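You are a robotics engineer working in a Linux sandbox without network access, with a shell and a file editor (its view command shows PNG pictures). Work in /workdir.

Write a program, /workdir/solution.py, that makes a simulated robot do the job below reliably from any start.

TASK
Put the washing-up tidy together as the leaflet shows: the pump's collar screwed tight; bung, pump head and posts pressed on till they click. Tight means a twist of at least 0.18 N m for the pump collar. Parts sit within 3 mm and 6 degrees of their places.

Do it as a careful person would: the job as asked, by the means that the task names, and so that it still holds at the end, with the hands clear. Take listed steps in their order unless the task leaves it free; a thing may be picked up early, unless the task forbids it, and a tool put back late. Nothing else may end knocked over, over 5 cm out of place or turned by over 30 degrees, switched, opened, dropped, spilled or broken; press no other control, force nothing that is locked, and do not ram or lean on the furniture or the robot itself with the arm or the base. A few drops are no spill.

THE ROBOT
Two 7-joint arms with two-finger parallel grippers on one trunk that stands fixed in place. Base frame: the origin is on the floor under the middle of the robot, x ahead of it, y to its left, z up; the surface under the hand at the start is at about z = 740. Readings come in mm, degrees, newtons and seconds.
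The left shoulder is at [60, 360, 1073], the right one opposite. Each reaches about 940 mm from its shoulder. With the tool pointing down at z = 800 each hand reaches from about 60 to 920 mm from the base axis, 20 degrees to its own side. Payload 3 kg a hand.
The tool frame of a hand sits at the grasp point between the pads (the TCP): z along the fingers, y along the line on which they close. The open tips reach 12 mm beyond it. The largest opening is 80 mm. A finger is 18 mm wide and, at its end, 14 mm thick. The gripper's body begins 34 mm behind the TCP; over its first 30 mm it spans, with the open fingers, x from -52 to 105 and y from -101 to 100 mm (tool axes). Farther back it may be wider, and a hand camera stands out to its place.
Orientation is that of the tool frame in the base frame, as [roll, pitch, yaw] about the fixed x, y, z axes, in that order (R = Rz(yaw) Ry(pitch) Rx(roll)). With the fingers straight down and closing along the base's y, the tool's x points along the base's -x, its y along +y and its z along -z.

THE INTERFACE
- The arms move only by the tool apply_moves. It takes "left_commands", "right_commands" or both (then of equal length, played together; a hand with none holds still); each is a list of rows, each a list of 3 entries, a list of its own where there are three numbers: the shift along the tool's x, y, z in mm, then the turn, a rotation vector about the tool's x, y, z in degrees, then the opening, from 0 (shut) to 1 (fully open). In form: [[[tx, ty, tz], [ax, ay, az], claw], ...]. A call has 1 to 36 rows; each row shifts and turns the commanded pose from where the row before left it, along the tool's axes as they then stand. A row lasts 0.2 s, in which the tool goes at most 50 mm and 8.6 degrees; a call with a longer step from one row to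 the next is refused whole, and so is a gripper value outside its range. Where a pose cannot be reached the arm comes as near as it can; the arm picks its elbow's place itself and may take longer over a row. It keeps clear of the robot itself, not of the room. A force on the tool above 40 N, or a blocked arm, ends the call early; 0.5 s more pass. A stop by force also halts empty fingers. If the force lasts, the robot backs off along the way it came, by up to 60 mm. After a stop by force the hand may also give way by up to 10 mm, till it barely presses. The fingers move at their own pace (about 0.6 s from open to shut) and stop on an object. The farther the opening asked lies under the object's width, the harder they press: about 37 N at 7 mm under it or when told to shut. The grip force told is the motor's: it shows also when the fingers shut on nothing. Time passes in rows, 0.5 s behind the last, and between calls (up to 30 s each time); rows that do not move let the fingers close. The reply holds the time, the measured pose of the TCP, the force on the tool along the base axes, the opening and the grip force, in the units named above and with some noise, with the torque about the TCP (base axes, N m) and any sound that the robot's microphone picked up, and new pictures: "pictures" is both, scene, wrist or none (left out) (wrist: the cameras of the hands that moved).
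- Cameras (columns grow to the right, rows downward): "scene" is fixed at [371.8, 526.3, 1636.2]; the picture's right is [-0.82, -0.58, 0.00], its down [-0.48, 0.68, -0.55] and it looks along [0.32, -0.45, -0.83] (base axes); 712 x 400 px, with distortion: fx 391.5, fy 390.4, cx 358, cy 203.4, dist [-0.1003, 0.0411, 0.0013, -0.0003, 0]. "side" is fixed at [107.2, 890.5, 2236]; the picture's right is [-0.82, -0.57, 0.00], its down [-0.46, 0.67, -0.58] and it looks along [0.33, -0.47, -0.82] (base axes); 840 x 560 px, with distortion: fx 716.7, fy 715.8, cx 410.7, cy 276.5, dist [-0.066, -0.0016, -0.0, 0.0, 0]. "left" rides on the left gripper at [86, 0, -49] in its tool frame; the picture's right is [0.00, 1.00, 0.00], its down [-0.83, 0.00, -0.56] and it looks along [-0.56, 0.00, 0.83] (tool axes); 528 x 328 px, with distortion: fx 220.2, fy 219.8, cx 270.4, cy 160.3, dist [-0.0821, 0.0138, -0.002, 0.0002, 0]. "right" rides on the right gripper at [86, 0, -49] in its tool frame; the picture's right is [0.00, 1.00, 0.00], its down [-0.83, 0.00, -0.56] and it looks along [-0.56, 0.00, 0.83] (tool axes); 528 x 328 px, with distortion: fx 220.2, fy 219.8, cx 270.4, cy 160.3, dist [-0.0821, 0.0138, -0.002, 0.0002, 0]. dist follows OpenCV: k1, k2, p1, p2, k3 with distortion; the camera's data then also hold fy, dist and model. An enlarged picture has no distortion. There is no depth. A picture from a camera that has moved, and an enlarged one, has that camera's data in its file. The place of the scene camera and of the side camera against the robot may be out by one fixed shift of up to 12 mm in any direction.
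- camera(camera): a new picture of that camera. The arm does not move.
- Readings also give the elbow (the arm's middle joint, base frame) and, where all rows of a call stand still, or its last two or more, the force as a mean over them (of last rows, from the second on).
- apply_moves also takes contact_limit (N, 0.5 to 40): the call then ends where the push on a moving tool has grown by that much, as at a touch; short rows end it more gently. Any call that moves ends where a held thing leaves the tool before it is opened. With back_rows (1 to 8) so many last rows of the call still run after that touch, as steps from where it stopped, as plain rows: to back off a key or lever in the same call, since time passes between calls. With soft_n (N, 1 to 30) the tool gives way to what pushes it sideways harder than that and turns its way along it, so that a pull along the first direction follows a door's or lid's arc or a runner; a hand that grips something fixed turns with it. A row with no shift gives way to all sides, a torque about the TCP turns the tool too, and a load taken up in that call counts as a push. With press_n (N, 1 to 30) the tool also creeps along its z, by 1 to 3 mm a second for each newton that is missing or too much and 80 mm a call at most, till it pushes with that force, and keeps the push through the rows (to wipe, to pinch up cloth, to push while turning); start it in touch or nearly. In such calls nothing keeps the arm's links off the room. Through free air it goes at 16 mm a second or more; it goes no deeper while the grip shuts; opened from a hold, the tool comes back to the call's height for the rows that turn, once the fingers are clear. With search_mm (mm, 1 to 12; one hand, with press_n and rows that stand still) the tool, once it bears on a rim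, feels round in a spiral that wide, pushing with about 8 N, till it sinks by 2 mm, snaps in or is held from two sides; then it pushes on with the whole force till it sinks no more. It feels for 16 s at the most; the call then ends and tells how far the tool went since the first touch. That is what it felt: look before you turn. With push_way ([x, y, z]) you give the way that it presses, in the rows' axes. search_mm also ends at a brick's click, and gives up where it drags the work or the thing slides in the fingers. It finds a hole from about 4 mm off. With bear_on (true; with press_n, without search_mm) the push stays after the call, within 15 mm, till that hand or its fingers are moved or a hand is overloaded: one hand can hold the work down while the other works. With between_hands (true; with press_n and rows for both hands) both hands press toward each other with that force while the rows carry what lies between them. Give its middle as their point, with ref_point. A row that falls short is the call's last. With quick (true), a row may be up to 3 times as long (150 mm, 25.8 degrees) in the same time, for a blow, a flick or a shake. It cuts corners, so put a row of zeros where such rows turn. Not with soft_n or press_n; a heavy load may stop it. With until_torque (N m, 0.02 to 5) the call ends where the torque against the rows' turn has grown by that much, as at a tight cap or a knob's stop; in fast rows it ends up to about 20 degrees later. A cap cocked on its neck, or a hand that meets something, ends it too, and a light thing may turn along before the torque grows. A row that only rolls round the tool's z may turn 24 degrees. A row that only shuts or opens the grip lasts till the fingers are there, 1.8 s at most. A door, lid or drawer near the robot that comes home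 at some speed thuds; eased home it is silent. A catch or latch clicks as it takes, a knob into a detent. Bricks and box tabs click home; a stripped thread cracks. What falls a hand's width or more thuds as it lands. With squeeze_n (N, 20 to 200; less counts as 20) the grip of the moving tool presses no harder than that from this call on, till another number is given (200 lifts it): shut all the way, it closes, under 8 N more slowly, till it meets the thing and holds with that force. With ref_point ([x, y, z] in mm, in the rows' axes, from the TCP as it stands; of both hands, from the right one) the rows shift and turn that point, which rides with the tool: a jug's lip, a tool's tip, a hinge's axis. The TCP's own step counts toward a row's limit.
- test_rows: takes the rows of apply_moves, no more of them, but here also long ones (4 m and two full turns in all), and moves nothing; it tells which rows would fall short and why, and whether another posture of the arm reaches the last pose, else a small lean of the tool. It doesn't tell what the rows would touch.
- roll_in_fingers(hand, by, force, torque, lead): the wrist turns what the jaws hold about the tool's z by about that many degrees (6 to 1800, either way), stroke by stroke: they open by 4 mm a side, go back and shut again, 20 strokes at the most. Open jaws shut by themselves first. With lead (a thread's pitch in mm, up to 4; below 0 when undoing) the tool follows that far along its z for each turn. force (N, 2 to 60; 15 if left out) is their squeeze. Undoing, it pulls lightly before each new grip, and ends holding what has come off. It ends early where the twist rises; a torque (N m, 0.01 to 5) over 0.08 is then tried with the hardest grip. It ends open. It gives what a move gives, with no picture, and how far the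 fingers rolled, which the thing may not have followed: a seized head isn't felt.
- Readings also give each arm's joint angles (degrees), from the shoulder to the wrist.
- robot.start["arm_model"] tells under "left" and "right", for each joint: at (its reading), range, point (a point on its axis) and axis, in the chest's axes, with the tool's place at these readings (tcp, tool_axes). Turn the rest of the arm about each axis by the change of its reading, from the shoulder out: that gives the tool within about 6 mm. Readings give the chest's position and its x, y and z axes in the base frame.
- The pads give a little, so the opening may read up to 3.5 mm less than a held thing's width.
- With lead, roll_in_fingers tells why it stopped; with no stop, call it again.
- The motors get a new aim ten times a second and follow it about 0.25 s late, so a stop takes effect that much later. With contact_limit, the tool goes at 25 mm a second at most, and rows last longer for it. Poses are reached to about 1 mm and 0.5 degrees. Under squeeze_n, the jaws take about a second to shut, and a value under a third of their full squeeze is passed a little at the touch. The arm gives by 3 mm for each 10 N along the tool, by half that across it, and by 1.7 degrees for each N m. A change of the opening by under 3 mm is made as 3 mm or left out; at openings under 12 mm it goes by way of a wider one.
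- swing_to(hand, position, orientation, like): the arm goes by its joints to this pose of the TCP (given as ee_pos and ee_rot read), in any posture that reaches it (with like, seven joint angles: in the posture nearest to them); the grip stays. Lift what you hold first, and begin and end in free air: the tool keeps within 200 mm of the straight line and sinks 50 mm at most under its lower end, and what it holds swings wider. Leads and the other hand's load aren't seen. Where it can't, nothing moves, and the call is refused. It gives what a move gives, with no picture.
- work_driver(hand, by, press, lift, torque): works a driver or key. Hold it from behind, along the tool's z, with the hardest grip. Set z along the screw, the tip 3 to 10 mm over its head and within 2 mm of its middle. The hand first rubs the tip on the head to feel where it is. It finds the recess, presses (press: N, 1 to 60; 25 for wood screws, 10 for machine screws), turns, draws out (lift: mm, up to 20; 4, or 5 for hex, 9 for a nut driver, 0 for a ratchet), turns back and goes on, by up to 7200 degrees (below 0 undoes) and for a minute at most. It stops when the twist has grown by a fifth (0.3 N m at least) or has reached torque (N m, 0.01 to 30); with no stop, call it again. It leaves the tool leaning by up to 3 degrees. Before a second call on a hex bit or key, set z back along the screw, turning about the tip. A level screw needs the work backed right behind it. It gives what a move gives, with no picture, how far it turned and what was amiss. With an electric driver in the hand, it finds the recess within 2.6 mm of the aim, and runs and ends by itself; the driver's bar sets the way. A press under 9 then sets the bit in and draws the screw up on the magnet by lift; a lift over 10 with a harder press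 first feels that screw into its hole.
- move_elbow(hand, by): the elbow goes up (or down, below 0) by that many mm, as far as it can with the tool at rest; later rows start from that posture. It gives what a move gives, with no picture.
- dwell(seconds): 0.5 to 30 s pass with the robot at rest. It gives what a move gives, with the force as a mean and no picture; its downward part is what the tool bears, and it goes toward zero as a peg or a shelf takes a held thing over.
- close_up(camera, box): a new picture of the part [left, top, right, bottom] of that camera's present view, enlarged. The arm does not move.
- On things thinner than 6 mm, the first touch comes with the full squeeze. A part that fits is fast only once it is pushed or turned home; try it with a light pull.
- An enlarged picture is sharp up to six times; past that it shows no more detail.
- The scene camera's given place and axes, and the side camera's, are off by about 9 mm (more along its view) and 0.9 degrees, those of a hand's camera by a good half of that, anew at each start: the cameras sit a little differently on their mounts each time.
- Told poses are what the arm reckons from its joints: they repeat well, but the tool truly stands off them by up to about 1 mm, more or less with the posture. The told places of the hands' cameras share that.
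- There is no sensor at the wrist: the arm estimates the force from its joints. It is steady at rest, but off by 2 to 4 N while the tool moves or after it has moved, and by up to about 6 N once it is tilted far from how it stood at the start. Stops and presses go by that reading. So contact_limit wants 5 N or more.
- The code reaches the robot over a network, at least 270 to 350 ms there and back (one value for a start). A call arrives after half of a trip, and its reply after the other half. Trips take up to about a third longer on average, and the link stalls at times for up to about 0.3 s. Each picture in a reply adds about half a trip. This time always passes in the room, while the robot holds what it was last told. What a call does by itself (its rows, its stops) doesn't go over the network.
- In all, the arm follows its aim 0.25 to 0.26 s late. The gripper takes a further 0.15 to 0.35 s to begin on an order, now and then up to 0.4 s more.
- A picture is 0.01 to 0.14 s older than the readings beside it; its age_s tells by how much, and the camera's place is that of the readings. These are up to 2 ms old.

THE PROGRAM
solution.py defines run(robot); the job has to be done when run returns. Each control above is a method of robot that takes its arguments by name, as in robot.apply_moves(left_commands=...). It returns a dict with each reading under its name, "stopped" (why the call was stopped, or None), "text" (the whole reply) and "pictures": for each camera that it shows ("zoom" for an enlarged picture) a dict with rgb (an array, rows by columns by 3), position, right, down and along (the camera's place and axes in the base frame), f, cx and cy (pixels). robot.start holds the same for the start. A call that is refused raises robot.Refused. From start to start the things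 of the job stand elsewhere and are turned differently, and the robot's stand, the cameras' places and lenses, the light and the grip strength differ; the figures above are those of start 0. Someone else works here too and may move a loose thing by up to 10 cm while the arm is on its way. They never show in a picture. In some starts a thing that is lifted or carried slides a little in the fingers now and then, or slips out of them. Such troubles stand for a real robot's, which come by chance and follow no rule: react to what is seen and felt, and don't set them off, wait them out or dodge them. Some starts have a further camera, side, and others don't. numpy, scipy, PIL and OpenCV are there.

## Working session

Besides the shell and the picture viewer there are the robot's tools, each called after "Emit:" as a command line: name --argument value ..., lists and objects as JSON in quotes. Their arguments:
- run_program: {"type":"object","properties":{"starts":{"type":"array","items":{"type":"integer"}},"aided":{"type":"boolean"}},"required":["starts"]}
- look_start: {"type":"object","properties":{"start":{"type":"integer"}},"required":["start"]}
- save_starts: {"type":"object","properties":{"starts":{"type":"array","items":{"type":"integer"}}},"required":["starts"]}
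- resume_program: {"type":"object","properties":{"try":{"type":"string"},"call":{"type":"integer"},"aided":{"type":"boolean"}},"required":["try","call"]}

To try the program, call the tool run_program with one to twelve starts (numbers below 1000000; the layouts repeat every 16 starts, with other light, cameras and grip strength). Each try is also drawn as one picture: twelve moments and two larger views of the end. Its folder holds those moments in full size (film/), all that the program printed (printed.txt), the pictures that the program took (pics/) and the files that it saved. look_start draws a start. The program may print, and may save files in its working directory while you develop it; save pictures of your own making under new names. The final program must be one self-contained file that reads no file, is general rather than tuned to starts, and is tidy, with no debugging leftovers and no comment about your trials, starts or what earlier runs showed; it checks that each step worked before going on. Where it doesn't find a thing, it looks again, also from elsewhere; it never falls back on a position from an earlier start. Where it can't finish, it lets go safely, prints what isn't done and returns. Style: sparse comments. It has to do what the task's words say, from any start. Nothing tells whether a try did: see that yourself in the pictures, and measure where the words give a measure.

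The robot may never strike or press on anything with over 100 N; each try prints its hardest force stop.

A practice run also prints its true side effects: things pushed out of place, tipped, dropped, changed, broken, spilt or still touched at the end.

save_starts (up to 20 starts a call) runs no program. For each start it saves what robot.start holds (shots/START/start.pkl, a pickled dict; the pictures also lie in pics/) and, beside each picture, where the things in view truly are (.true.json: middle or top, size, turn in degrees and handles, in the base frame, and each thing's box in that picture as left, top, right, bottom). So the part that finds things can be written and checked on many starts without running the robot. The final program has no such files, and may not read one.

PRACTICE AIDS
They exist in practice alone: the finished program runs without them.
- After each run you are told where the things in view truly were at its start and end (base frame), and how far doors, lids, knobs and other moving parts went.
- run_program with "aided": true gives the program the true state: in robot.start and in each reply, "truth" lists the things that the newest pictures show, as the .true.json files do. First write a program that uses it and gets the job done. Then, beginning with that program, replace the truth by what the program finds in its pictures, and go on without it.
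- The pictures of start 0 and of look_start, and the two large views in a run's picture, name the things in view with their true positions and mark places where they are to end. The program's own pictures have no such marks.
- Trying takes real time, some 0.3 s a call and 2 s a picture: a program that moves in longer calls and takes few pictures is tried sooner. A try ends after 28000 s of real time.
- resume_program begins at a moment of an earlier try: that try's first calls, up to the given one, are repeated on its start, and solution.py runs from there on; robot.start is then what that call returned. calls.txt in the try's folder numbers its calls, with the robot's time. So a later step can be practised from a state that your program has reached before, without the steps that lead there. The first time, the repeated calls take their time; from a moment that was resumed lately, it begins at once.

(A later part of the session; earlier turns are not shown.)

View /workdir/v/a.png

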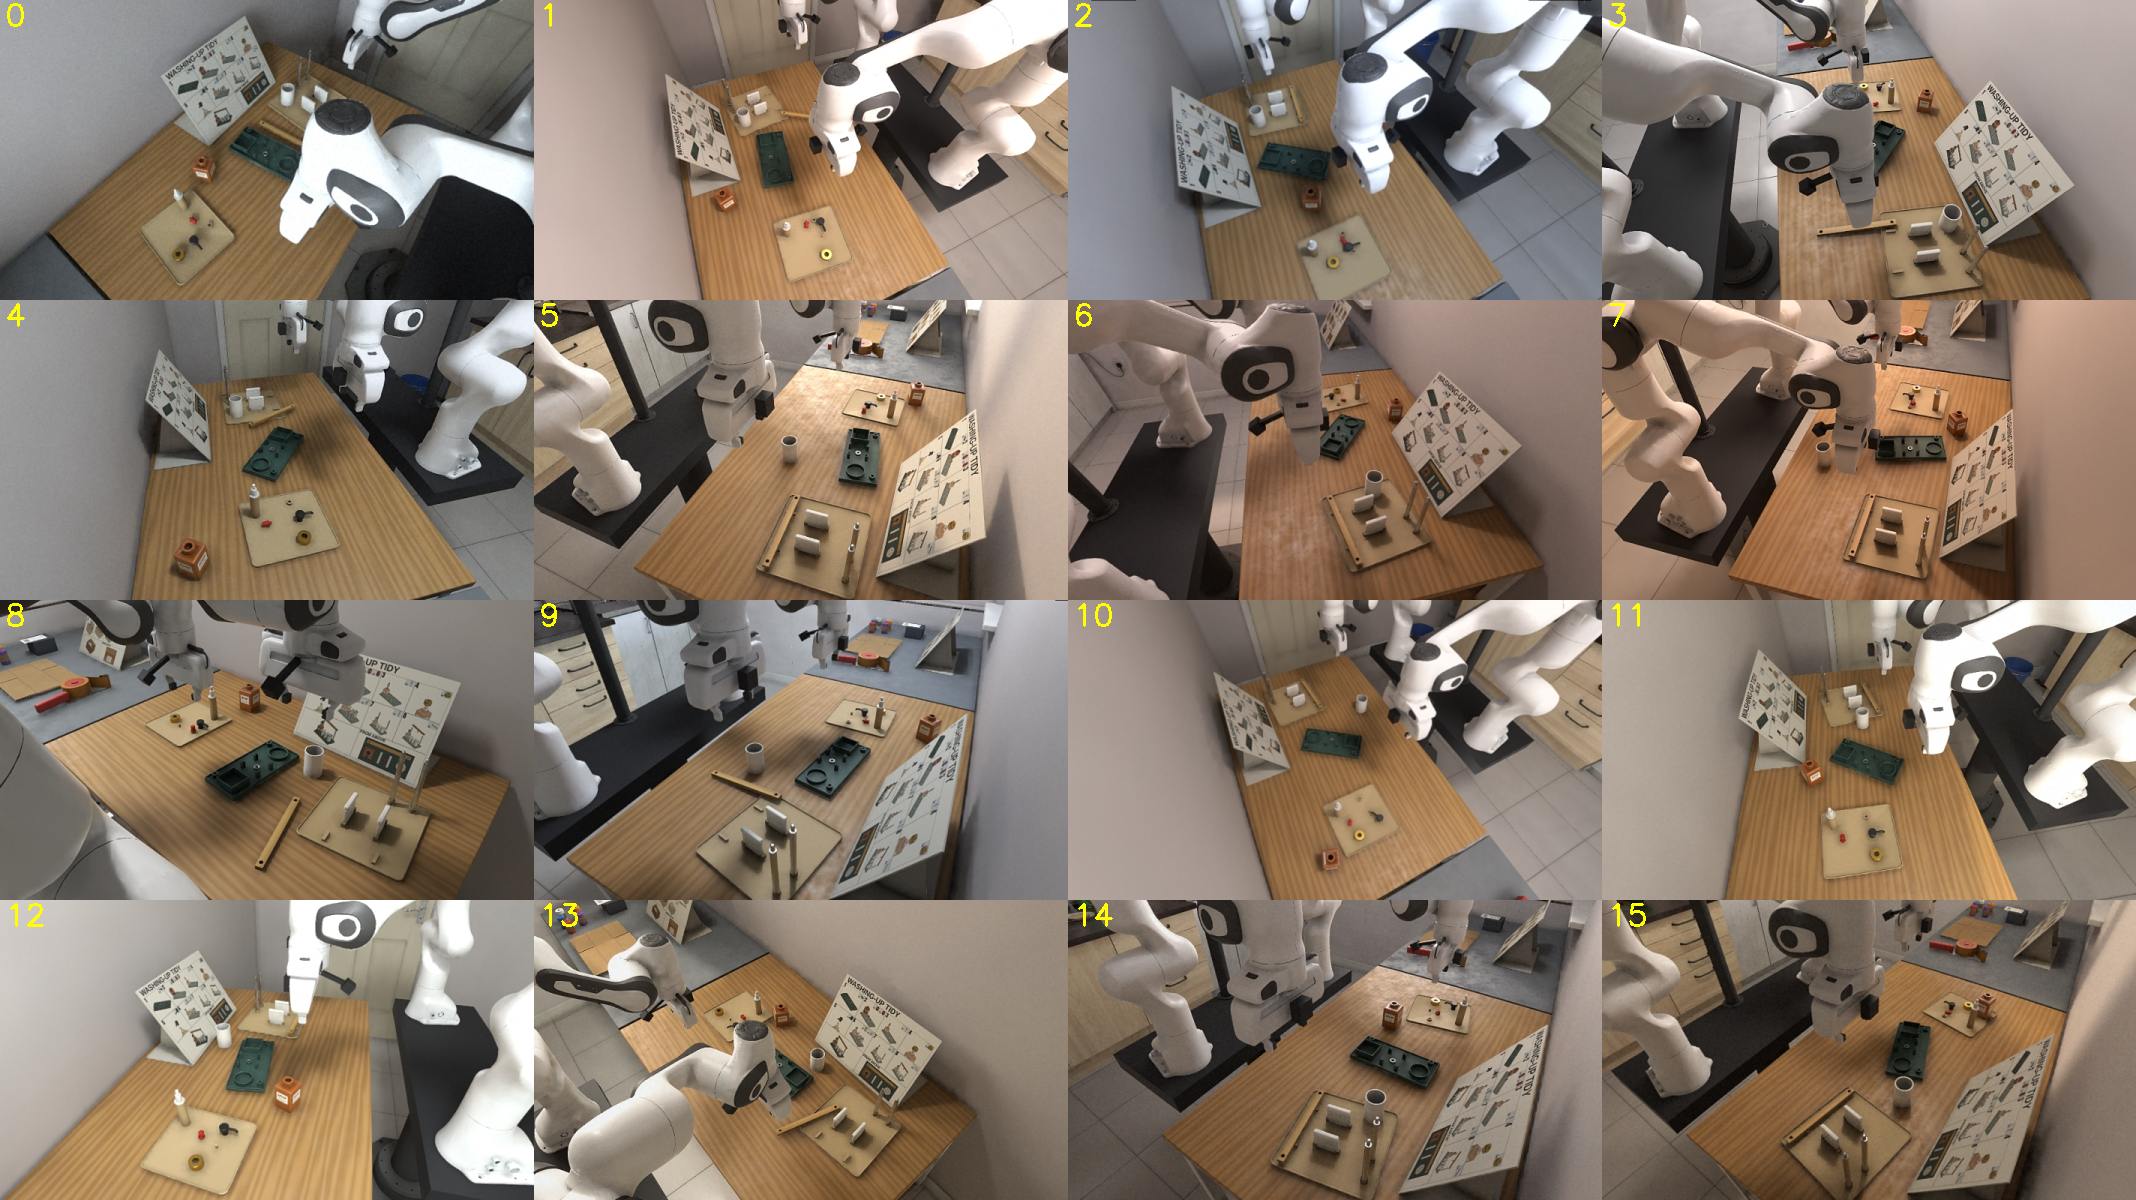

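```bash
cd /workdir; cat > solution.py <<'E'
import numpy as np, pickle, cv2
from scipy.spatial.transform import Rotation as Rot

def run(robot):
    st={'r':robot.start}
    def pose(h):
        r=st['r']; return np.array(r[h+'_ee_pos']), Rot.from_euler('xyz',r[h+'_ee_rot'],degrees=True).as_matrix()
    def move(h,p,R,pics='none'):
        p0,R0=pose(h)
        rv=Rot.from_matrix(R0.T@R).as_rotvec()
        n=int(max(np.ceil(np.linalg.norm(p-p0)/45),np.ceil(np.degrees(np.linalg.norm(rv))/8),1))
        rows=[];Rc=R0
        for i in range(n):
            rows.append([list(Rc.T@((p-p0)/n)),list(np.degrees(rv/n)),1.0])
            Rc=Rc@Rot.from_rotvec(rv/n).as_matrix()
        st['r']=robot.apply_moves(**{h+'_commands':rows},pictures=pics)
        print(st['r']['text'])
    D=np.diag([-1.,1,-1])
    shots={}
    def zoom(name,cam,box):
        r=robot.close_up(camera=cam,box=box)
        p=r['pictures']['zoom']; shots[name]=p
        print(name,{k:v for k,v in p.items() if k!='rgb'},p['rgb'].shape,r['text'])
        cv2.imwrite(name+'.png',p['rgb'][:,:,::-1])
    def shot(name,cam):
        r=robot.camera(camera=cam)
        p=r['pictures'][cam]; shots[name]=p
        cv2.imwrite(name+'.png',p['rgb'][:,:,::-1])
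    zoom('z_scene','scene',[200,10,400,200])
    Ry=Rot.from_euler('y',-25,degrees=True).as_matrix()
    move('right',np.array([800,-40,1020.]),Ry@D)
    shot('l_full','right')
    zoom('l_all','right',[100,0,440,300])
    for i in range(3):
        for j in range(3):
            zoom(f'l_{i}{j}','right',[70+130*j,0+95*i,70+130*j+150,95*i+110])
    pickle.dump(shots,open('shots.pkl','wb'))
E
```

```text
(no output)
```

Emit:
run_program --starts '[0]' --aided true

```text
start 0: the program ran to its end; ended at 9 s after 13 calls; force stops 0; side effects: none; picture: runs/002_start0/film.png
truly, at the start (base frame, mm): tidy base middle [735.0, 61.0, 758.0], turned -176.0 degrees; square soap flask middle [853.0, 253.0, 788.0], turned -67.0 degrees; pump tube middle [827.0, 386.0, 809.0], turned -100.0 degrees; sponge divider middle [730.0, -200.0, 777.0], turned -98.0 degrees; sponge divider middle [718.0, -279.0, 777.0], turned -98.0 degrees; brush holder middle [821.0, -193.0, 784.0], turned -98.0 degrees; bamboo bar middle [725.0, -43.0, 746.0], turned 2.0 degrees; pump collar middle [731.0, 508.0, 754.0], turned 165.0 degrees; pump head middle [708.0, 452.0, 759.0], turned -100.0 degrees; drain bung middle [772.0, 405.0, 754.0], turned -176.0 degrees; rail post middle [828.0, -285.0, 827.0], turned -98.0 degrees; rail post middle [820.0, -340.0, 827.0], turned -98.0 degrees; rail insert middle [739.0, -242.0, 749.0], turned -98.0 degrees
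truly, at the end (base frame, mm): tidy base middle [735.0, 61.0, 758.0], turned -176.0 degrees; square soap flask middle [853.0, 253.0, 788.0], turned -67.0 degrees; pump tube middle [827.0, 386.0, 809.0], turned -100.0 degrees; sponge divider middle [730.0, -200.0, 777.0], turned -98.0 degrees; sponge divider middle [718.0, -279.0, 777.0], turned -98.0 degrees; brush holder middle [821.0, -193.0, 784.0], turned -98.0 degrees; bamboo bar middle [725.0, -43.0, 746.0], turned 2.0 degrees; pump collar middle [731.0, 508.0, 754.0], turned 165.0 degrees; pump head middle [708.0, 452.0, 759.0], turned -100.0 degrees; drain bung middle [772.0, 405.0, 754.0], turned -176.0 degrees; rail post middle [828.0, -285.0, 827.0], turned -98.0 degrees; rail post middle [820.0, -340.0, 827.0], turned -98.0 degrees; tidy leaflet middle [1024.0, -52.0, 873.0], turned -90.0 degrees; rail insert middle [739.0, -242.0, 749.0], turned -98.0 degrees
28, 528, 3) 2.61 times; it has an f, cx and cy of its own
l_01 {'position': array([ 700.9,  -40.1, 1028.3]), 'right': array([ 0.0015,  1.    , -0.0014]), 'down': array([5.133e-01, 5.000e-04, 8.582e-01]), 'along': array([ 0.8582, -0.002 , -0.5133]), 'f': 612.6, 'cx': 250.4, 'cy': 468.7, 'age_s': 0.042} (328, 528, 3) 2.78 times; it has an f, cx and cy of its own
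l_02 {'position': array([ 700.9,  -40.1, 1028.3]), 'right': array([ 0.0015,  1.    , -0.0015]), 'down': array([5.133e-01, 5.000e-04, 8.582e-01]), 'along': array([ 0.8582, -0.002 , -0.5133]), 'f': 571.9, 'cx': -115.8, 'cy': 460.1, 'age_s': 0.045} (328, 528, 3) 2.60 times; it has an f, cx and cy of its own
l_10 {'position': array([ 700.9,  -40.1, 1028.3]), 'right': array([ 0.0015,  1.    , -0.0015]), 'down': array([5.133e-01, 5.000e-04, 8.582e-01]), 'along': array([ 0.8582, -0.002 , -0.5133]), 'f': 610.6, 'cx': 633.0, 'cy': 193.6, 'age_s': 0.053} (328, 528, 3) 2.77 times; it has an f, cx and cy of its own
l_11 {'position': array([ 700.9,  -40.1, 1028.3]), 'right': array([ 0.0014,  1.    , -0.0015]), 'down': array([5.133e-01, 5.000e-04, 8.582e-01]), 'along': array([ 0.8582, -0.002 , -0.5133]), 'f': 646.0, 'cx': 249.9, 'cy': 194.8, 'age_s': 0.023} (328, 528, 3) 2.93 times; it has an f, cx and cy of its own
l_12 {'position': array([ 700.9,  -40.1, 1028.3]), 'right': array([ 0.0015,  1.    , -0.0015]), 'down': array([5.133e-01, 5.000e-04, 8.582e-01]), 'along': array([ 0.8582, -0.002 , -0.5133]), 'f': 607.7, 'cx': -131.2, 'cy': 193.5, 'age_s': 0.03} (328, 528, 3) 2.76 times; it has an f, cx and cy of its own
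l_20 {'position': array([ 700.9,  -40.1, 1028.3]), 'right': array([ 0.0015,  1.    , -0.0015]), 'down': array([5.133e-01, 5.000e-04, 8.582e-01]), 'along': array([ 0.8582, -0.002 , -0.5133]), 'f': 576.2, 'cx': 620.2, 'cy': -78.5, 'age_s': 0.047} (328, 528, 3) 2.62 times; it has an f, cx and cy of its own
l_21 {'position': array([ 700.9,  -40.1, 1028.3]), 'right': array([ 0.0014,  1.    , -0.0015]), 'down': array([5.133e-01, 5.000e-04, 8.582e-01]), 'along': array([ 0.8582, -0.002 , -0.5133]), 'f': 617.1, 'cx': 250.3, 'cy': -83.6, 'age_s': 0.038} (328, 528, 3) 2.80 times; it has an f, cx and cy of its own
l_22 {'position': array([ 700.9,  -40.1, 1028.3]), 'right': array([ 0.0014,  1.    , -0.0014]), 'down': array([5.133e-01, 5.000e-04, 8.582e-01]), 'along': array([ 0.8582, -0.002 , -0.5133]), 'f': 573.6, 'cx': -117.2, 'cy': -78.4, 'age_s': 0.055} (328, 528, 3) 2.60 times; it has an f, cx and cy of its own
```

```bash
cd /workdir; ls -R runs/002_start0; cat runs/002_start0/printed.txt | head -60; cat runs/002_start0/calls.txt; python3 -c "
import cv2,numpy as np
ims=[[cv2.imread(f'runs/002_start0/l_{i}{j}.png') for j in range(3)] for i in range(3)]
cv2.imwrite('v/a.png',np.vstack([np.hstack(r) for r in ims])[::-1,::-1])
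"
```

```text
runs/002_start0:
calls.txt
film
film.png
l_00.png
l_01.png
l_02.png
l_10.png
l_11.png
l_12.png
l_20.png
l_21.png
l_22.png
l_all.png
l_full.png
pics
printed.txt
shots.pkl
solution.py
z_scene.png

runs/002_start0/film:
00_0s.png
01_0s.png
02_0s.png
03_5s.png
04_5s.png
05_5s.png
06_5s.png
07_5s.png
08_5s.png
09_9s.png
10_9s.png
11_9s.png

runs/002_start0/pics:
000_left.json
000_left.png
000_right.json
000_right.png
000_scene.json
000_scene.png
000_side.json
000_side.png
001_zoom.json
001_zoom.png
003_right.json
003_right.png
004_zoom.json
004_zoom.png
005_zoom.json
005_zoom.png
006_zoom.json
006_zoom.png
007_zoom.json
007_zoom.png
009_zoom.json
009_zoom.png
010_zoom.json
010_zoom.png
011_zoom.json
011_zoom.png
012_zoom.json
012_zoom.png
013_zoom.json
013_zoom.png
014_zoom.json
014_zoom.png
z_scene {'position': array([ 371.8,  526.3, 1636.2]), 'right': array([-0.8172, -0.5764,  0.    ]), 'down': array([-0.481 ,  0.682 , -0.5509]), 'along': array([ 0.3176, -0.4502, -0.8346]), 'f': 785.3, 'cx': 477.1, 'cy': 404.6, 'age_s': 0.088} (398, 712, 3) 2.01 times; it has an f, cx and cy of its own
clock: 2.7
left_ee_pos: [451.2, 281.3, 1069.4]
left_ee_rot: [180.0, 0.1, 180.0]
left_force: [-0.8, -1.2, -1.1]
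left_wrist_torque: [0.01, -0.07, -0.08]
left_grip_width: 80.0
left_gripper_force: 0.1
left_joint angles: [4.9, -26.1, 6.1, 145.4, 3.0, 60.5, 8.9]
left_elbow: [-6.0, 357.1, 1393.1]
right_ee_pos: [800.0, -41.4, 1019.8]
right_ee_rot: [-179.7, 24.7, 179.9]
right_force: [1.2, 0.0, -0.5]
right_wrist_torque: [-0.35, 0.11, 0.09]
right_grip_width: 80.0
right_gripper_force: 0.0
right_joint angles: [22.9, 39.3, 2.6, 75.6, -17.4, 43.8, 35.1]
right_elbow: [301.9, -254.1, 1264.9]
right joints allow a turn about the tool's z of: [110.0, -260.0]
chest position: [-0.1, -0.3, 1073.1]
chest axes: [[1.0, 0.0001, 0.0001], [-0.0001, 1.0, 0.0003], [-0.0001, -0.0003, 1.0]]
l_all {'position': array([ 700.9,  -40. , 1028.3]), 'right': array([ 0.0014,  1.    , -0.0014]), 'down': array([5.132e-01, 5.000e-04, 8.582e-01]), 'along': array([ 0.8582, -0.0019, -0.5132]), 'f': 221.0, 'cx': 264.5, 'cy': 174.9, 'age_s': 0.034} (328, 528, 3) 1.00 times; it has an f, cx and cy of its own
l_00 {'position': array([ 700.9,  -40.1, 1028.2]), 'right': array([ 0.0015,  1.    , -0.0015]), 'down': array([5.133e-01, 5.000e-04, 8.582e-01]), 'along': array([ 0.8582, -0.002 , -0.5133]), 'f': 574.5, 'cx': 619.2, 'cy': 460.8, 'age_s': 0.025} (328, 528, 3) 2.61 times; it has an f, cx and cy of its own
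l_01 {'position': array([ 700.9,  -40.1, 1028.3]), 'right': array([ 0.0015,  1.    , -0.0014]), 'down': array([5.133e-01, 5.000e-04, 8.582e-01]), 'along': array([ 0.8582, -0.002 , -0.5133]), 'f': 612.6, 'cx': 250.4, 'cy': 468.7, 'age_s': 0.042} (328, 528, 3) 2.78 times; it has an f, cx and cy of its own
l_02 {'position': array([ 700.9,  -40.1, 1028.3]), 'right': array([ 0.0015,  1.    , -0.0015]), 'down': array([5.133e-01, 5.000e-04, 8.582e-01]), 'along': array([ 0.8582, -0.002 , -0.5133]), 'f': 571.9, 'cx': -115.8, 'cy': 460.1, 'age_s': 0.045} (328, 528, 3) 2.60 times; it has an f, cx and cy of its own
l_10 {'position': array([ 700.9,  -40.1, 1028.3]), 'right': array([ 0.0015,  1.    , -0.0015]), 'down': array([5.133e-01, 5.000e-04, 8.582e-01]), 'along': array([ 0.8582, -0.002 , -0.5133]), 'f': 610.6, 'cx': 633.0, 'cy': 193.6, 'age_s': 0.053} (328, 528, 3) 2.77 times; it has an f, cx and cy of its own
l_11 {'position': array([ 700.9,  -40.1, 1028.3]), 'right': array([ 0.0014,  1.    , -0.0015]), 'down': array([5.133e-01, 5.000e-04, 8.582e-01]), 'along': array([ 0.8582, -0.002 , -0.5133]), 'f': 646.0, 'cx': 249.9, 'cy': 194.8, 'age_s': 0.023} (328, 528, 3) 2.93 times; it has an f, cx and cy of its own
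l_12 {'position': array([ 700.9,  -40.1, 1028.3]), 'right': array([ 0.0015,  1.    , -0.0015]), 'down': array([5.133e-01, 5.000e-04, 8.582e-01]), 'along': array([ 0.8582, -0.002 , -0.5133]), 'f': 607.7, 'cx': -131.2, 'cy': 193.5, 'age_s': 0.03} (328, 528, 3) 2.76 times; it has an f, cx and cy of its own
l_20 {'position': array([ 700.9,  -40.1, 1028.3]), 'right': array([ 0.0015,  1.    , -0.0015]), 'down': array([5.133e-01, 5.000e-04, 8.582e-01]), 'along': array([ 0.8582, -0.002 , -0.5133]), 'f': 576.2, 'cx': 620.2, 'cy': -78.5, 'age_s': 0.047} (328, 528, 3) 2.62 times; it has an f, cx and cy of its own
l_21 {'position': array([ 700.9,  -40.1, 1028.3]), 'right': array([ 0.0014,  1.    , -0.0015]), 'down': array([5.133e-01, 5.000e-04, 8.582e-01]), 'along': array([ 0.8582, -0.002 , -0.5133]), 'f': 617.1, 'cx': 250.3, 'cy': -83.6, 'age_s': 0.038} (328, 528, 3) 2.80 times; it has an f, cx and cy of its own
l_22 {'position': array([ 700.9,  -40.1, 1028.3]), 'right': array([ 0.0014,  1.    , -0.0014]), 'down': array([5.133e-01, 5.000e-04, 8.582e-01]), 'along': array([ 0.8582, -0.002 , -0.5133]), 'f': 573.6, 'cx': -117.2, 'cy': -78.4, 'age_s': 0.055} (328, 528, 3) 2.60 times; it has an f, cx and cy of its own
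1 0.2 s close_up
2 2.7 s apply_moves
3 3.0 s camera
4 3.6 s close_up
5 4.2 s close_up
6 4.8 s close_up
7 5.3 s close_up
8 5.9 s close_up
9 6.4 s close_up
10 7.0 s close_up
11 7.5 s close_up
12 8.1 s close_up
13 8.7 s close_up
```

View /workdir/v/a.png

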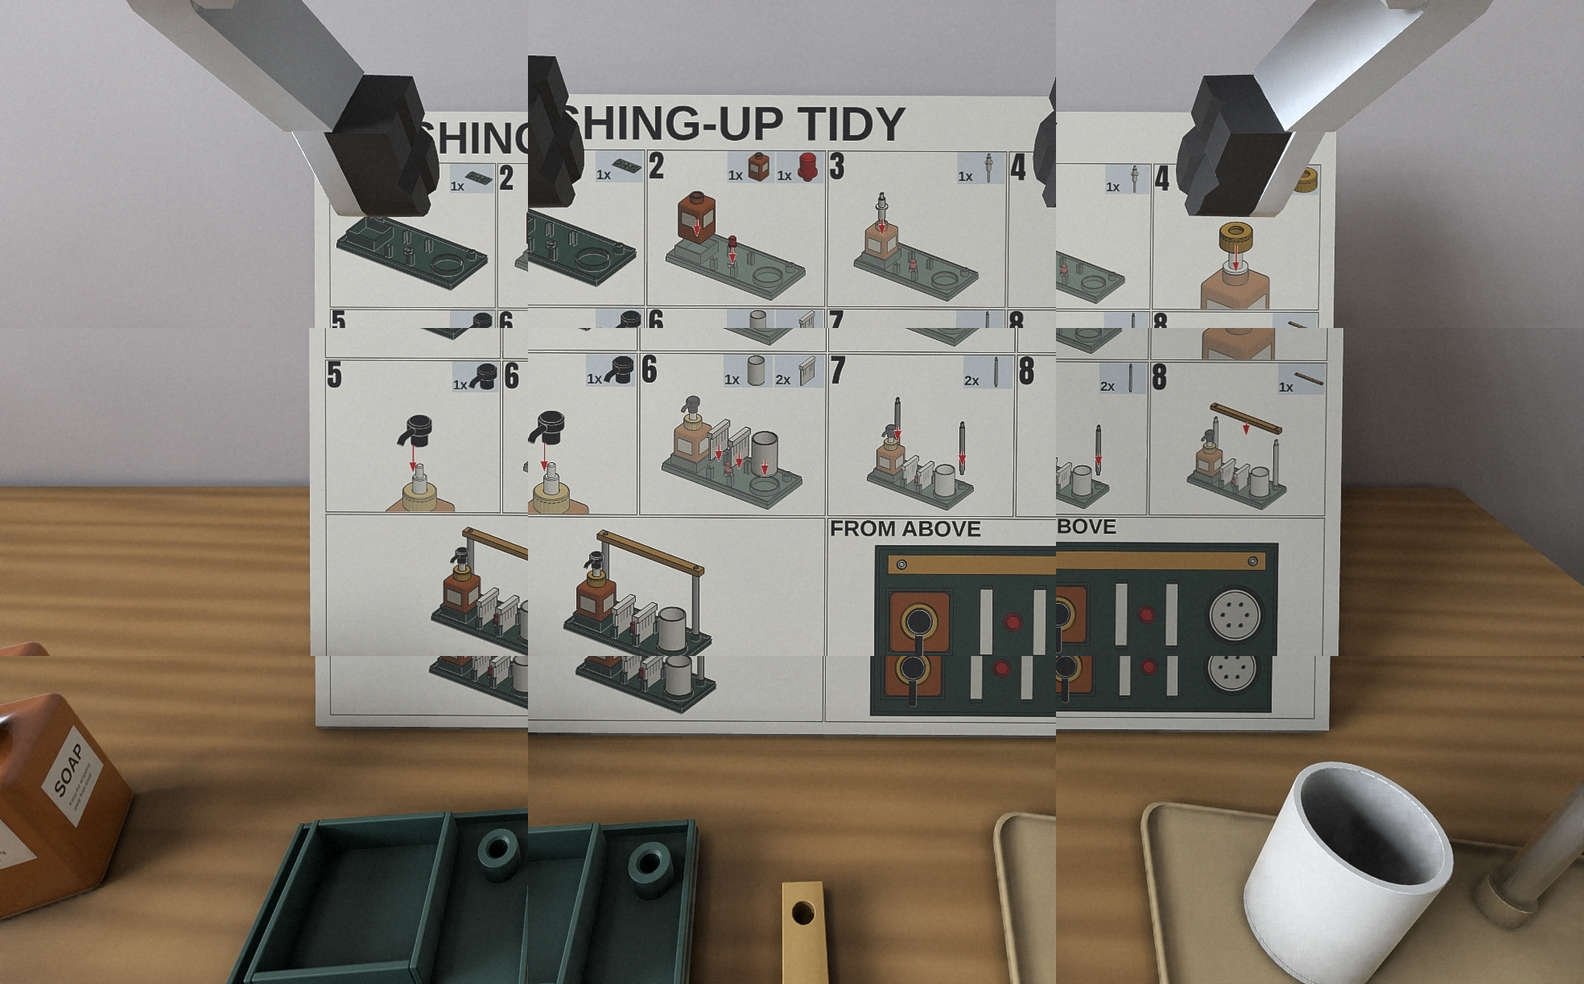

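View /workdir/runs/002_start0/film.png

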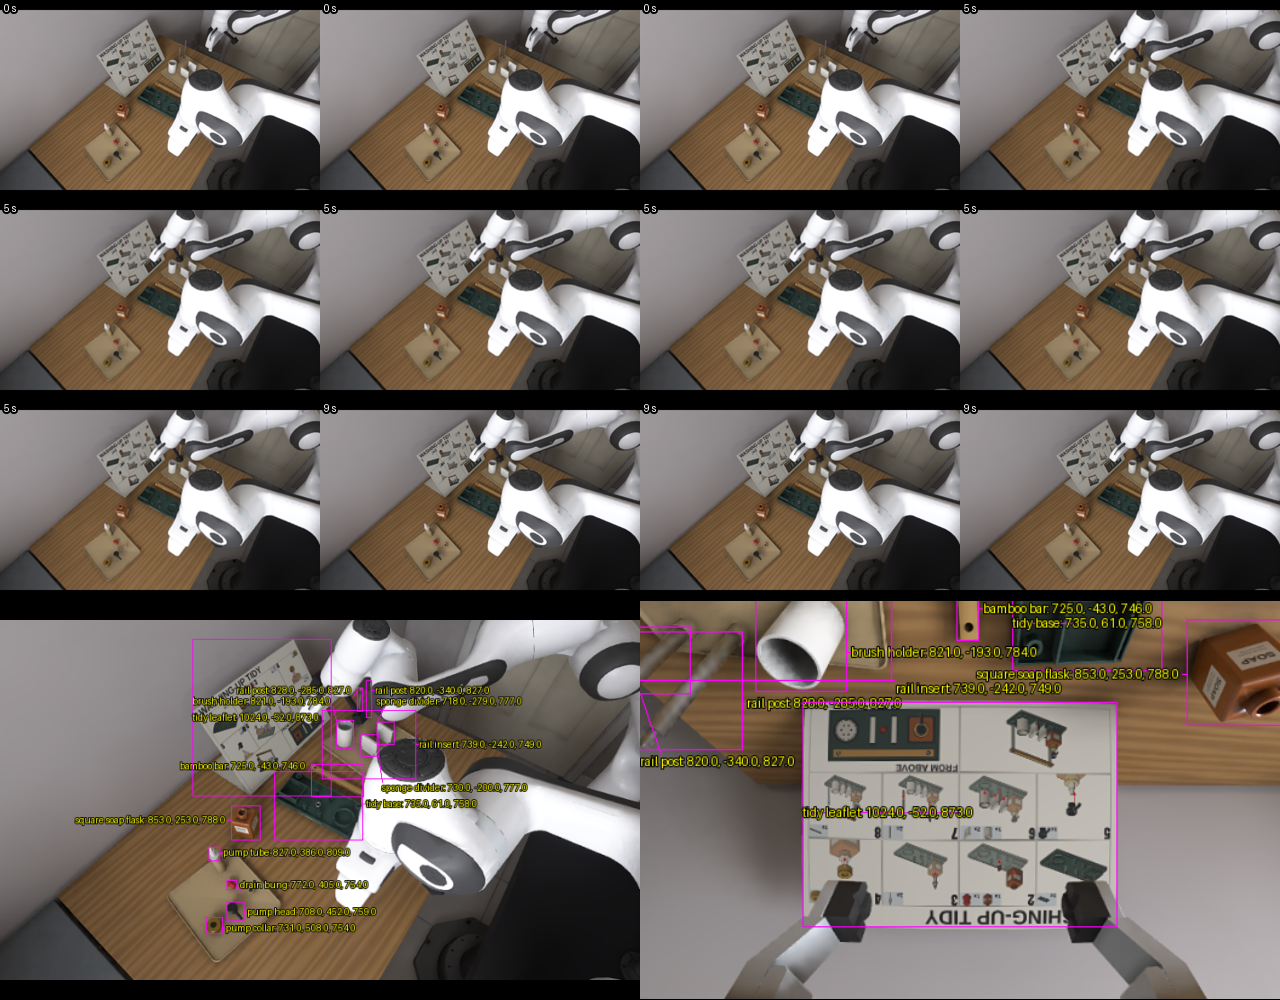

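```bash
cd /workdir; cat > explore_lib.py <<'E'
import numpy as np, pickle, cv2
from scipy.spatial.transform import Rotation as Rot
D=np.diag([-1.,1,-1])
def Rz(a): return Rot.from_euler('z',a,degrees=True).as_matrix()
def Ry(a): return Rot.from_euler('y',a,degrees=True).as_matrix()
def Rx(a): return Rot.from_euler('x',a,degrees=True).as_matrix()
class X:
    def __init__(s,robot):
        s.robot=robot; s.r=robot.start; s.shots={}; s.cam={h:robot.start['pictures'].get(h) for h in('left','right','scene','side')}
    def pose(s,h):
        r=s.r; return np.array(r[h+'_ee_pos']), Rot.from_euler('xyz',r[h+'_ee_rot'],degrees=True).as_matrix()
    def move(s,h,p,R,g=1.0,**kw):
        p=np.array(p,float)
        p0,R0=s.pose(h)
        rv=Rot.from_matrix(R0.T@R).as_rotvec()
        n=int(max(np.ceil(np.linalg.norm(p-p0)/45),np.ceil(np.degrees(np.linalg.norm(rv))/8),1))
        rows=[];Rc=R0
        for i in range(n):
            rows.append([list(Rc.T@((p-p0)/n)),list(np.degrees(rv/n)),g])
            Rc=Rc@Rot.from_rotvec(rv/n).as_matrix()
        rows.append([[0,0,0],[0,0,0],g])
        s.r=s.robot.apply_moves(**{h+'_commands':rows},pictures='none',**kw)
        p1,R1=s.pose(h)
        print(h,'->',p.round(1),'err',(p1-p).round(1),np.degrees(Rot.from_matrix(R1@R.T).as_rotvec()).round(1),s.r['stopped'],s.r[h+'_joint angles'])
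    def shot(s,name,cam):
        r=s.robot.camera(camera=cam)
        p=r['pictures'][cam]; s.shots[name]=p; s.cam[cam]=p
        cv2.imwrite(name+'.png',p['rgb'][:,:,::-1])
        return p
    def zoom(s,name,cam,P,k):
        c=s.cam[cam]; d=np.array(P)-c['position']
        x,y=d@c['right']/(d@c['along']),d@c['down']/(d@c['along'])
        r2=x*x+y*y; m=1+c['dist'][0]*r2+c['dist'][1]*r2*r2
        u,v=c['cx']+c['f']*x*m,c['cy']+c['f']*y*m
        H,W=c['rgb'].shape[:2]
        u=np.clip(u,W/k/2,W-W/k/2);v=np.clip(v,H/k/2,H-H/k/2)
        r=s.robot.close_up(camera=cam,box=[u-W/k/2,v-H/k/2,u+W/k/2,v+H/k/2])
        p=r['pictures']['zoom']; s.shots[name]=p
        cv2.imwrite(name+'.png',p['rgb'][:,:,::-1])
    def view(s,h,P,dist,yaw=0,pitch=0,off=0):
        R=Rz(yaw)@Ry(-pitch)@D
        a=np.radians(34.2-off)
        d=R@np.array([-np.sin(a),0,np.cos(a)])
        c=np.array(P)-d*dist
        s.move(h,c-R@np.array([86,0,-49.]),R)
    def save(s): pickle.dump(s.shots,open('shots.pkl','wb'))
E
cat explore_lib.py > solution.py; cat >> solution.py <<'E'
def run(robot):
    x=X(robot)
    x.move('right',[820,-50,1060.],Ry(-35)@D)
    x.shot('lf','right')
    def L(u,v): # u across from the left, v down
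        return np.array([1024+90-v*185,-52+210-u*420,1005-v*265])
    for i in range(2):
        for j in range(4):
            x.zoom(f'p{i}{j}','right',L(.14+.245*j,.22+.29*i),4.2)
    x.zoom('p20','right',L(.26,.8),3.2)
    x.zoom('p21','right',L(.74,.8),3.2)
    x.move('right',[700,-200,1020.],D)
    x.view('right',[735,61,758],260,yaw=0,pitch=-15,off=10)
    x.shot('b0','right')
    for i,dx in enumerate([-90,0,90]):
        x.zoom(f'b0{i}','right',[735+dx,61+dx*.07,758],2.4)
    x.view('right',[735,61,758],260,yaw=80,pitch=10,off=10)
    x.shot('b1','right')
    for i,dx in enumerate([-90,0,90]):
        x.zoom(f'b1{i}','right',[735+dx,61+dx*.07,758],3.5)
    x.move('right',[650,-250,1020.],D)
    x.view('right',[740,-240,780],270,yaw=30,pitch=15,off=10)
    x.shot('r0','right')
    x.zoom('r01','right',[730,-200,777],3.5)
    x.zoom('r02','right',[828,-285,890],6)
    x.zoom('r03','right',[828,-285,760],6)
    x.zoom('r04','right',[821,-193,784],3)
    x.view('left',[760,440,760],240,yaw=0,pitch=0,off=10)
    x.shot('t0','left')
    for n,P in dict(bung=[772,405,754],head=[708,452,759],collar=[731,508,754],tube=[827,386,845]).items():
        x.zoom('t0'+n,'left',P,6 if n!='tube' else 4)
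    x.view('left',[760,440,760],260,yaw=-20,pitch=35,off=10)
    x.shot('t1','left')
    for n,P in dict(bung=[772,405,754],head=[708,452,759],collar=[731,508,754],tube=[827,386,845],flask=[853,253,800]).items():
        x.zoom('t1'+n,'left',P,6 if n not in('tube','flask') else 3.5)
    x.save()
E
cat > mont.py <<'E'
import sys,cv2,numpy as np,glob
# mont.py dir cols [r] names...
d=sys.argv[1]; cols=int(sys.argv[2]); a=sys.argv[3:]; rot=False; sc=1
if a[0]=='r': rot=True; a=a[1:]
if a[0].startswith('x'): sc=float(a[0][1:]); a=a[1:]
fs=[]
for n in a: fs+=sorted(glob.glob(f'{d}/{n}.png')+glob.glob(f'{d}/{n}.jpg'))
ims=[]
for f in fs:
    im=cv2.imread(f)
    if rot: im=im[::-1,::-1].copy()
    im=cv2.resize(im,(int(528*sc),int(328*sc)),interpolation=cv2.INTER_CUBIC if sc>1 else cv2.INTER_AREA)
    cv2.putText(im,f.split('/')[-1][:-4],(3,14),0,.5,(0,255,255),1)
    ims.append(im)
while len(ims)%cols: ims.append(ims[0]*0)
cv2.imwrite('v/a.png',np.vstack([np.hstack(ims[i:i+cols]) for i in range(0,len(ims),cols)]))
E
```

```text
(no output)
```

Emit:
run_program --starts '[0]'

```text
start 0: the program ran to its end; ended at 42 s after 43 calls; force stops 0; side effects: none; picture: runs/003_start0/film.png
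truly, at the start (base frame, mm): tidy base middle [735.0, 61.0, 758.0], turned -176.0 degrees; square soap flask middle [853.0, 253.0, 788.0], turned -67.0 degrees; pump tube middle [827.0, 386.0, 809.0], turned -100.0 degrees; sponge divider middle [730.0, -200.0, 777.0], turned -98.0 degrees; sponge divider middle [718.0, -279.0, 777.0], turned -98.0 degrees; brush holder middle [821.0, -193.0, 784.0], turned -98.0 degrees; bamboo bar middle [725.0, -43.0, 746.0], turned 2.0 degrees; pump collar middle [731.0, 508.0, 754.0], turned 165.0 degrees; pump head middle [708.0, 452.0, 759.0], turned -100.0 degrees; drain bung middle [772.0, 405.0, 754.0], turned -176.0 degrees; rail post middle [828.0, -285.0, 827.0], turned -98.0 degrees; rail post middle [820.0, -340.0, 827.0], turned -98.0 degrees; rail insert middle [739.0, -242.0, 749.0], turned -98.0 degrees
truly, at the end (base frame, mm): tidy base middle [735.0, 61.0, 758.0], turned -176.0 degrees; square soap flask middle [853.0, 253.0, 788.0], turned -67.0 degrees; pump tube middle [827.0, 386.0, 809.0], turned -100.0 degrees; sponge divider middle [730.0, -200.0, 777.0], turned -98.0 degrees; sponge divider middle [718.0, -279.0, 777.0], turned -98.0 degrees; brush holder middle [821.0, -193.0, 784.0], turned -98.0 degrees; bamboo bar middle [725.0, -43.0, 746.0], turned 2.0 degrees; pump collar middle [731.0, 508.0, 754.0], turned 165.0 degrees; pump head middle [708.0, 452.0, 759.0], turned -100.0 degrees; drain bung middle [772.0, 405.0, 754.0], turned -176.0 degrees; rail post middle [828.0, -285.0, 827.0], turned -98.0 degrees; rail post middle [820.0, -340.0, 827.0], turned -98.0 degrees; pump insert middle [761.0, 448.0, 785.0], turned -100.0 degrees; rail insert middle [739.0, -242.0, 749.0], turned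 -98.0 degrees; tidy leaflet middle [1024.0, -52.0, 873.0], turned -90.0 degrees
right -> [ 820.  -50. 1060.] err [-0.4  0.5  0. ] [ 0.2  0.1 -0.2] None [23.6, 36.7, -0.1, 78.1, -23.4, 34.8, 39.4]
right -> [ 700. -200. 1020.] err [ 0.9 -1.4  0. ] [ 0.  -0.2  0.1] None [7.4, 22.0, 7.5, 96.4, -3.3, 61.6, 15.8]
right -> [763.8  61.  945.1] err [-20.  -80.4  22.6] [ 0.  -4.7  0. ] None [23.1, 67.2, 8.3, 25.5, -3.1, 96.8, 26.8]
right -> [725.8   8.9 939.7] err [-0.5  0.6 -1.1] [-0.3  0.1  0.2] None [13.9, 44.7, 19.1, 75.7, -6.8, 55.5, -49.5]
right -> [ 650. -250. 1020.] err [-0.2 -0.5 -0.6] [ 0.1 -0.  -0.1] None [8.0, 11.7, 2.7, 111.2, -0.5, 57.1, 11.0]
right -> [ 675.1 -277.4  964.2] err [ 0.1  0.3 -0.4] [-0.  -0.1  0.2] None [0.4, 14.3, 6.8, 121.1, 8.1, 31.0, -29.8]
left -> [747.6 440.  929.9] err [-0.6  1.  -0.6] [ 0.   0.1 -0. ] None [-5.2, 33.4, -1.8, 91.9, 1.2, 54.8, -7.4]
left -> [642.7 482.7 902.3] err [ 0.1 -0.5 -0.1] [ 0.   0.1 -0. ] None [-53.9, 23.6, 45.5, 131.3, 50.2, 3.5, -84.8]
```

```bash
cd /workdir; python3 mont.py runs/003_start0 4 r 'p0?' 'p1?' 'p2?' lf; cp v/a.png v/b.png;  python3 mont.py runs/003_start0 4 r 'b0*' 'b1*'; cp v/a.png v/c.png;  python3 mont.py runs/003_start0 4 r 'r0*' 't0*' 't1*'
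```

```text
(no output)
```

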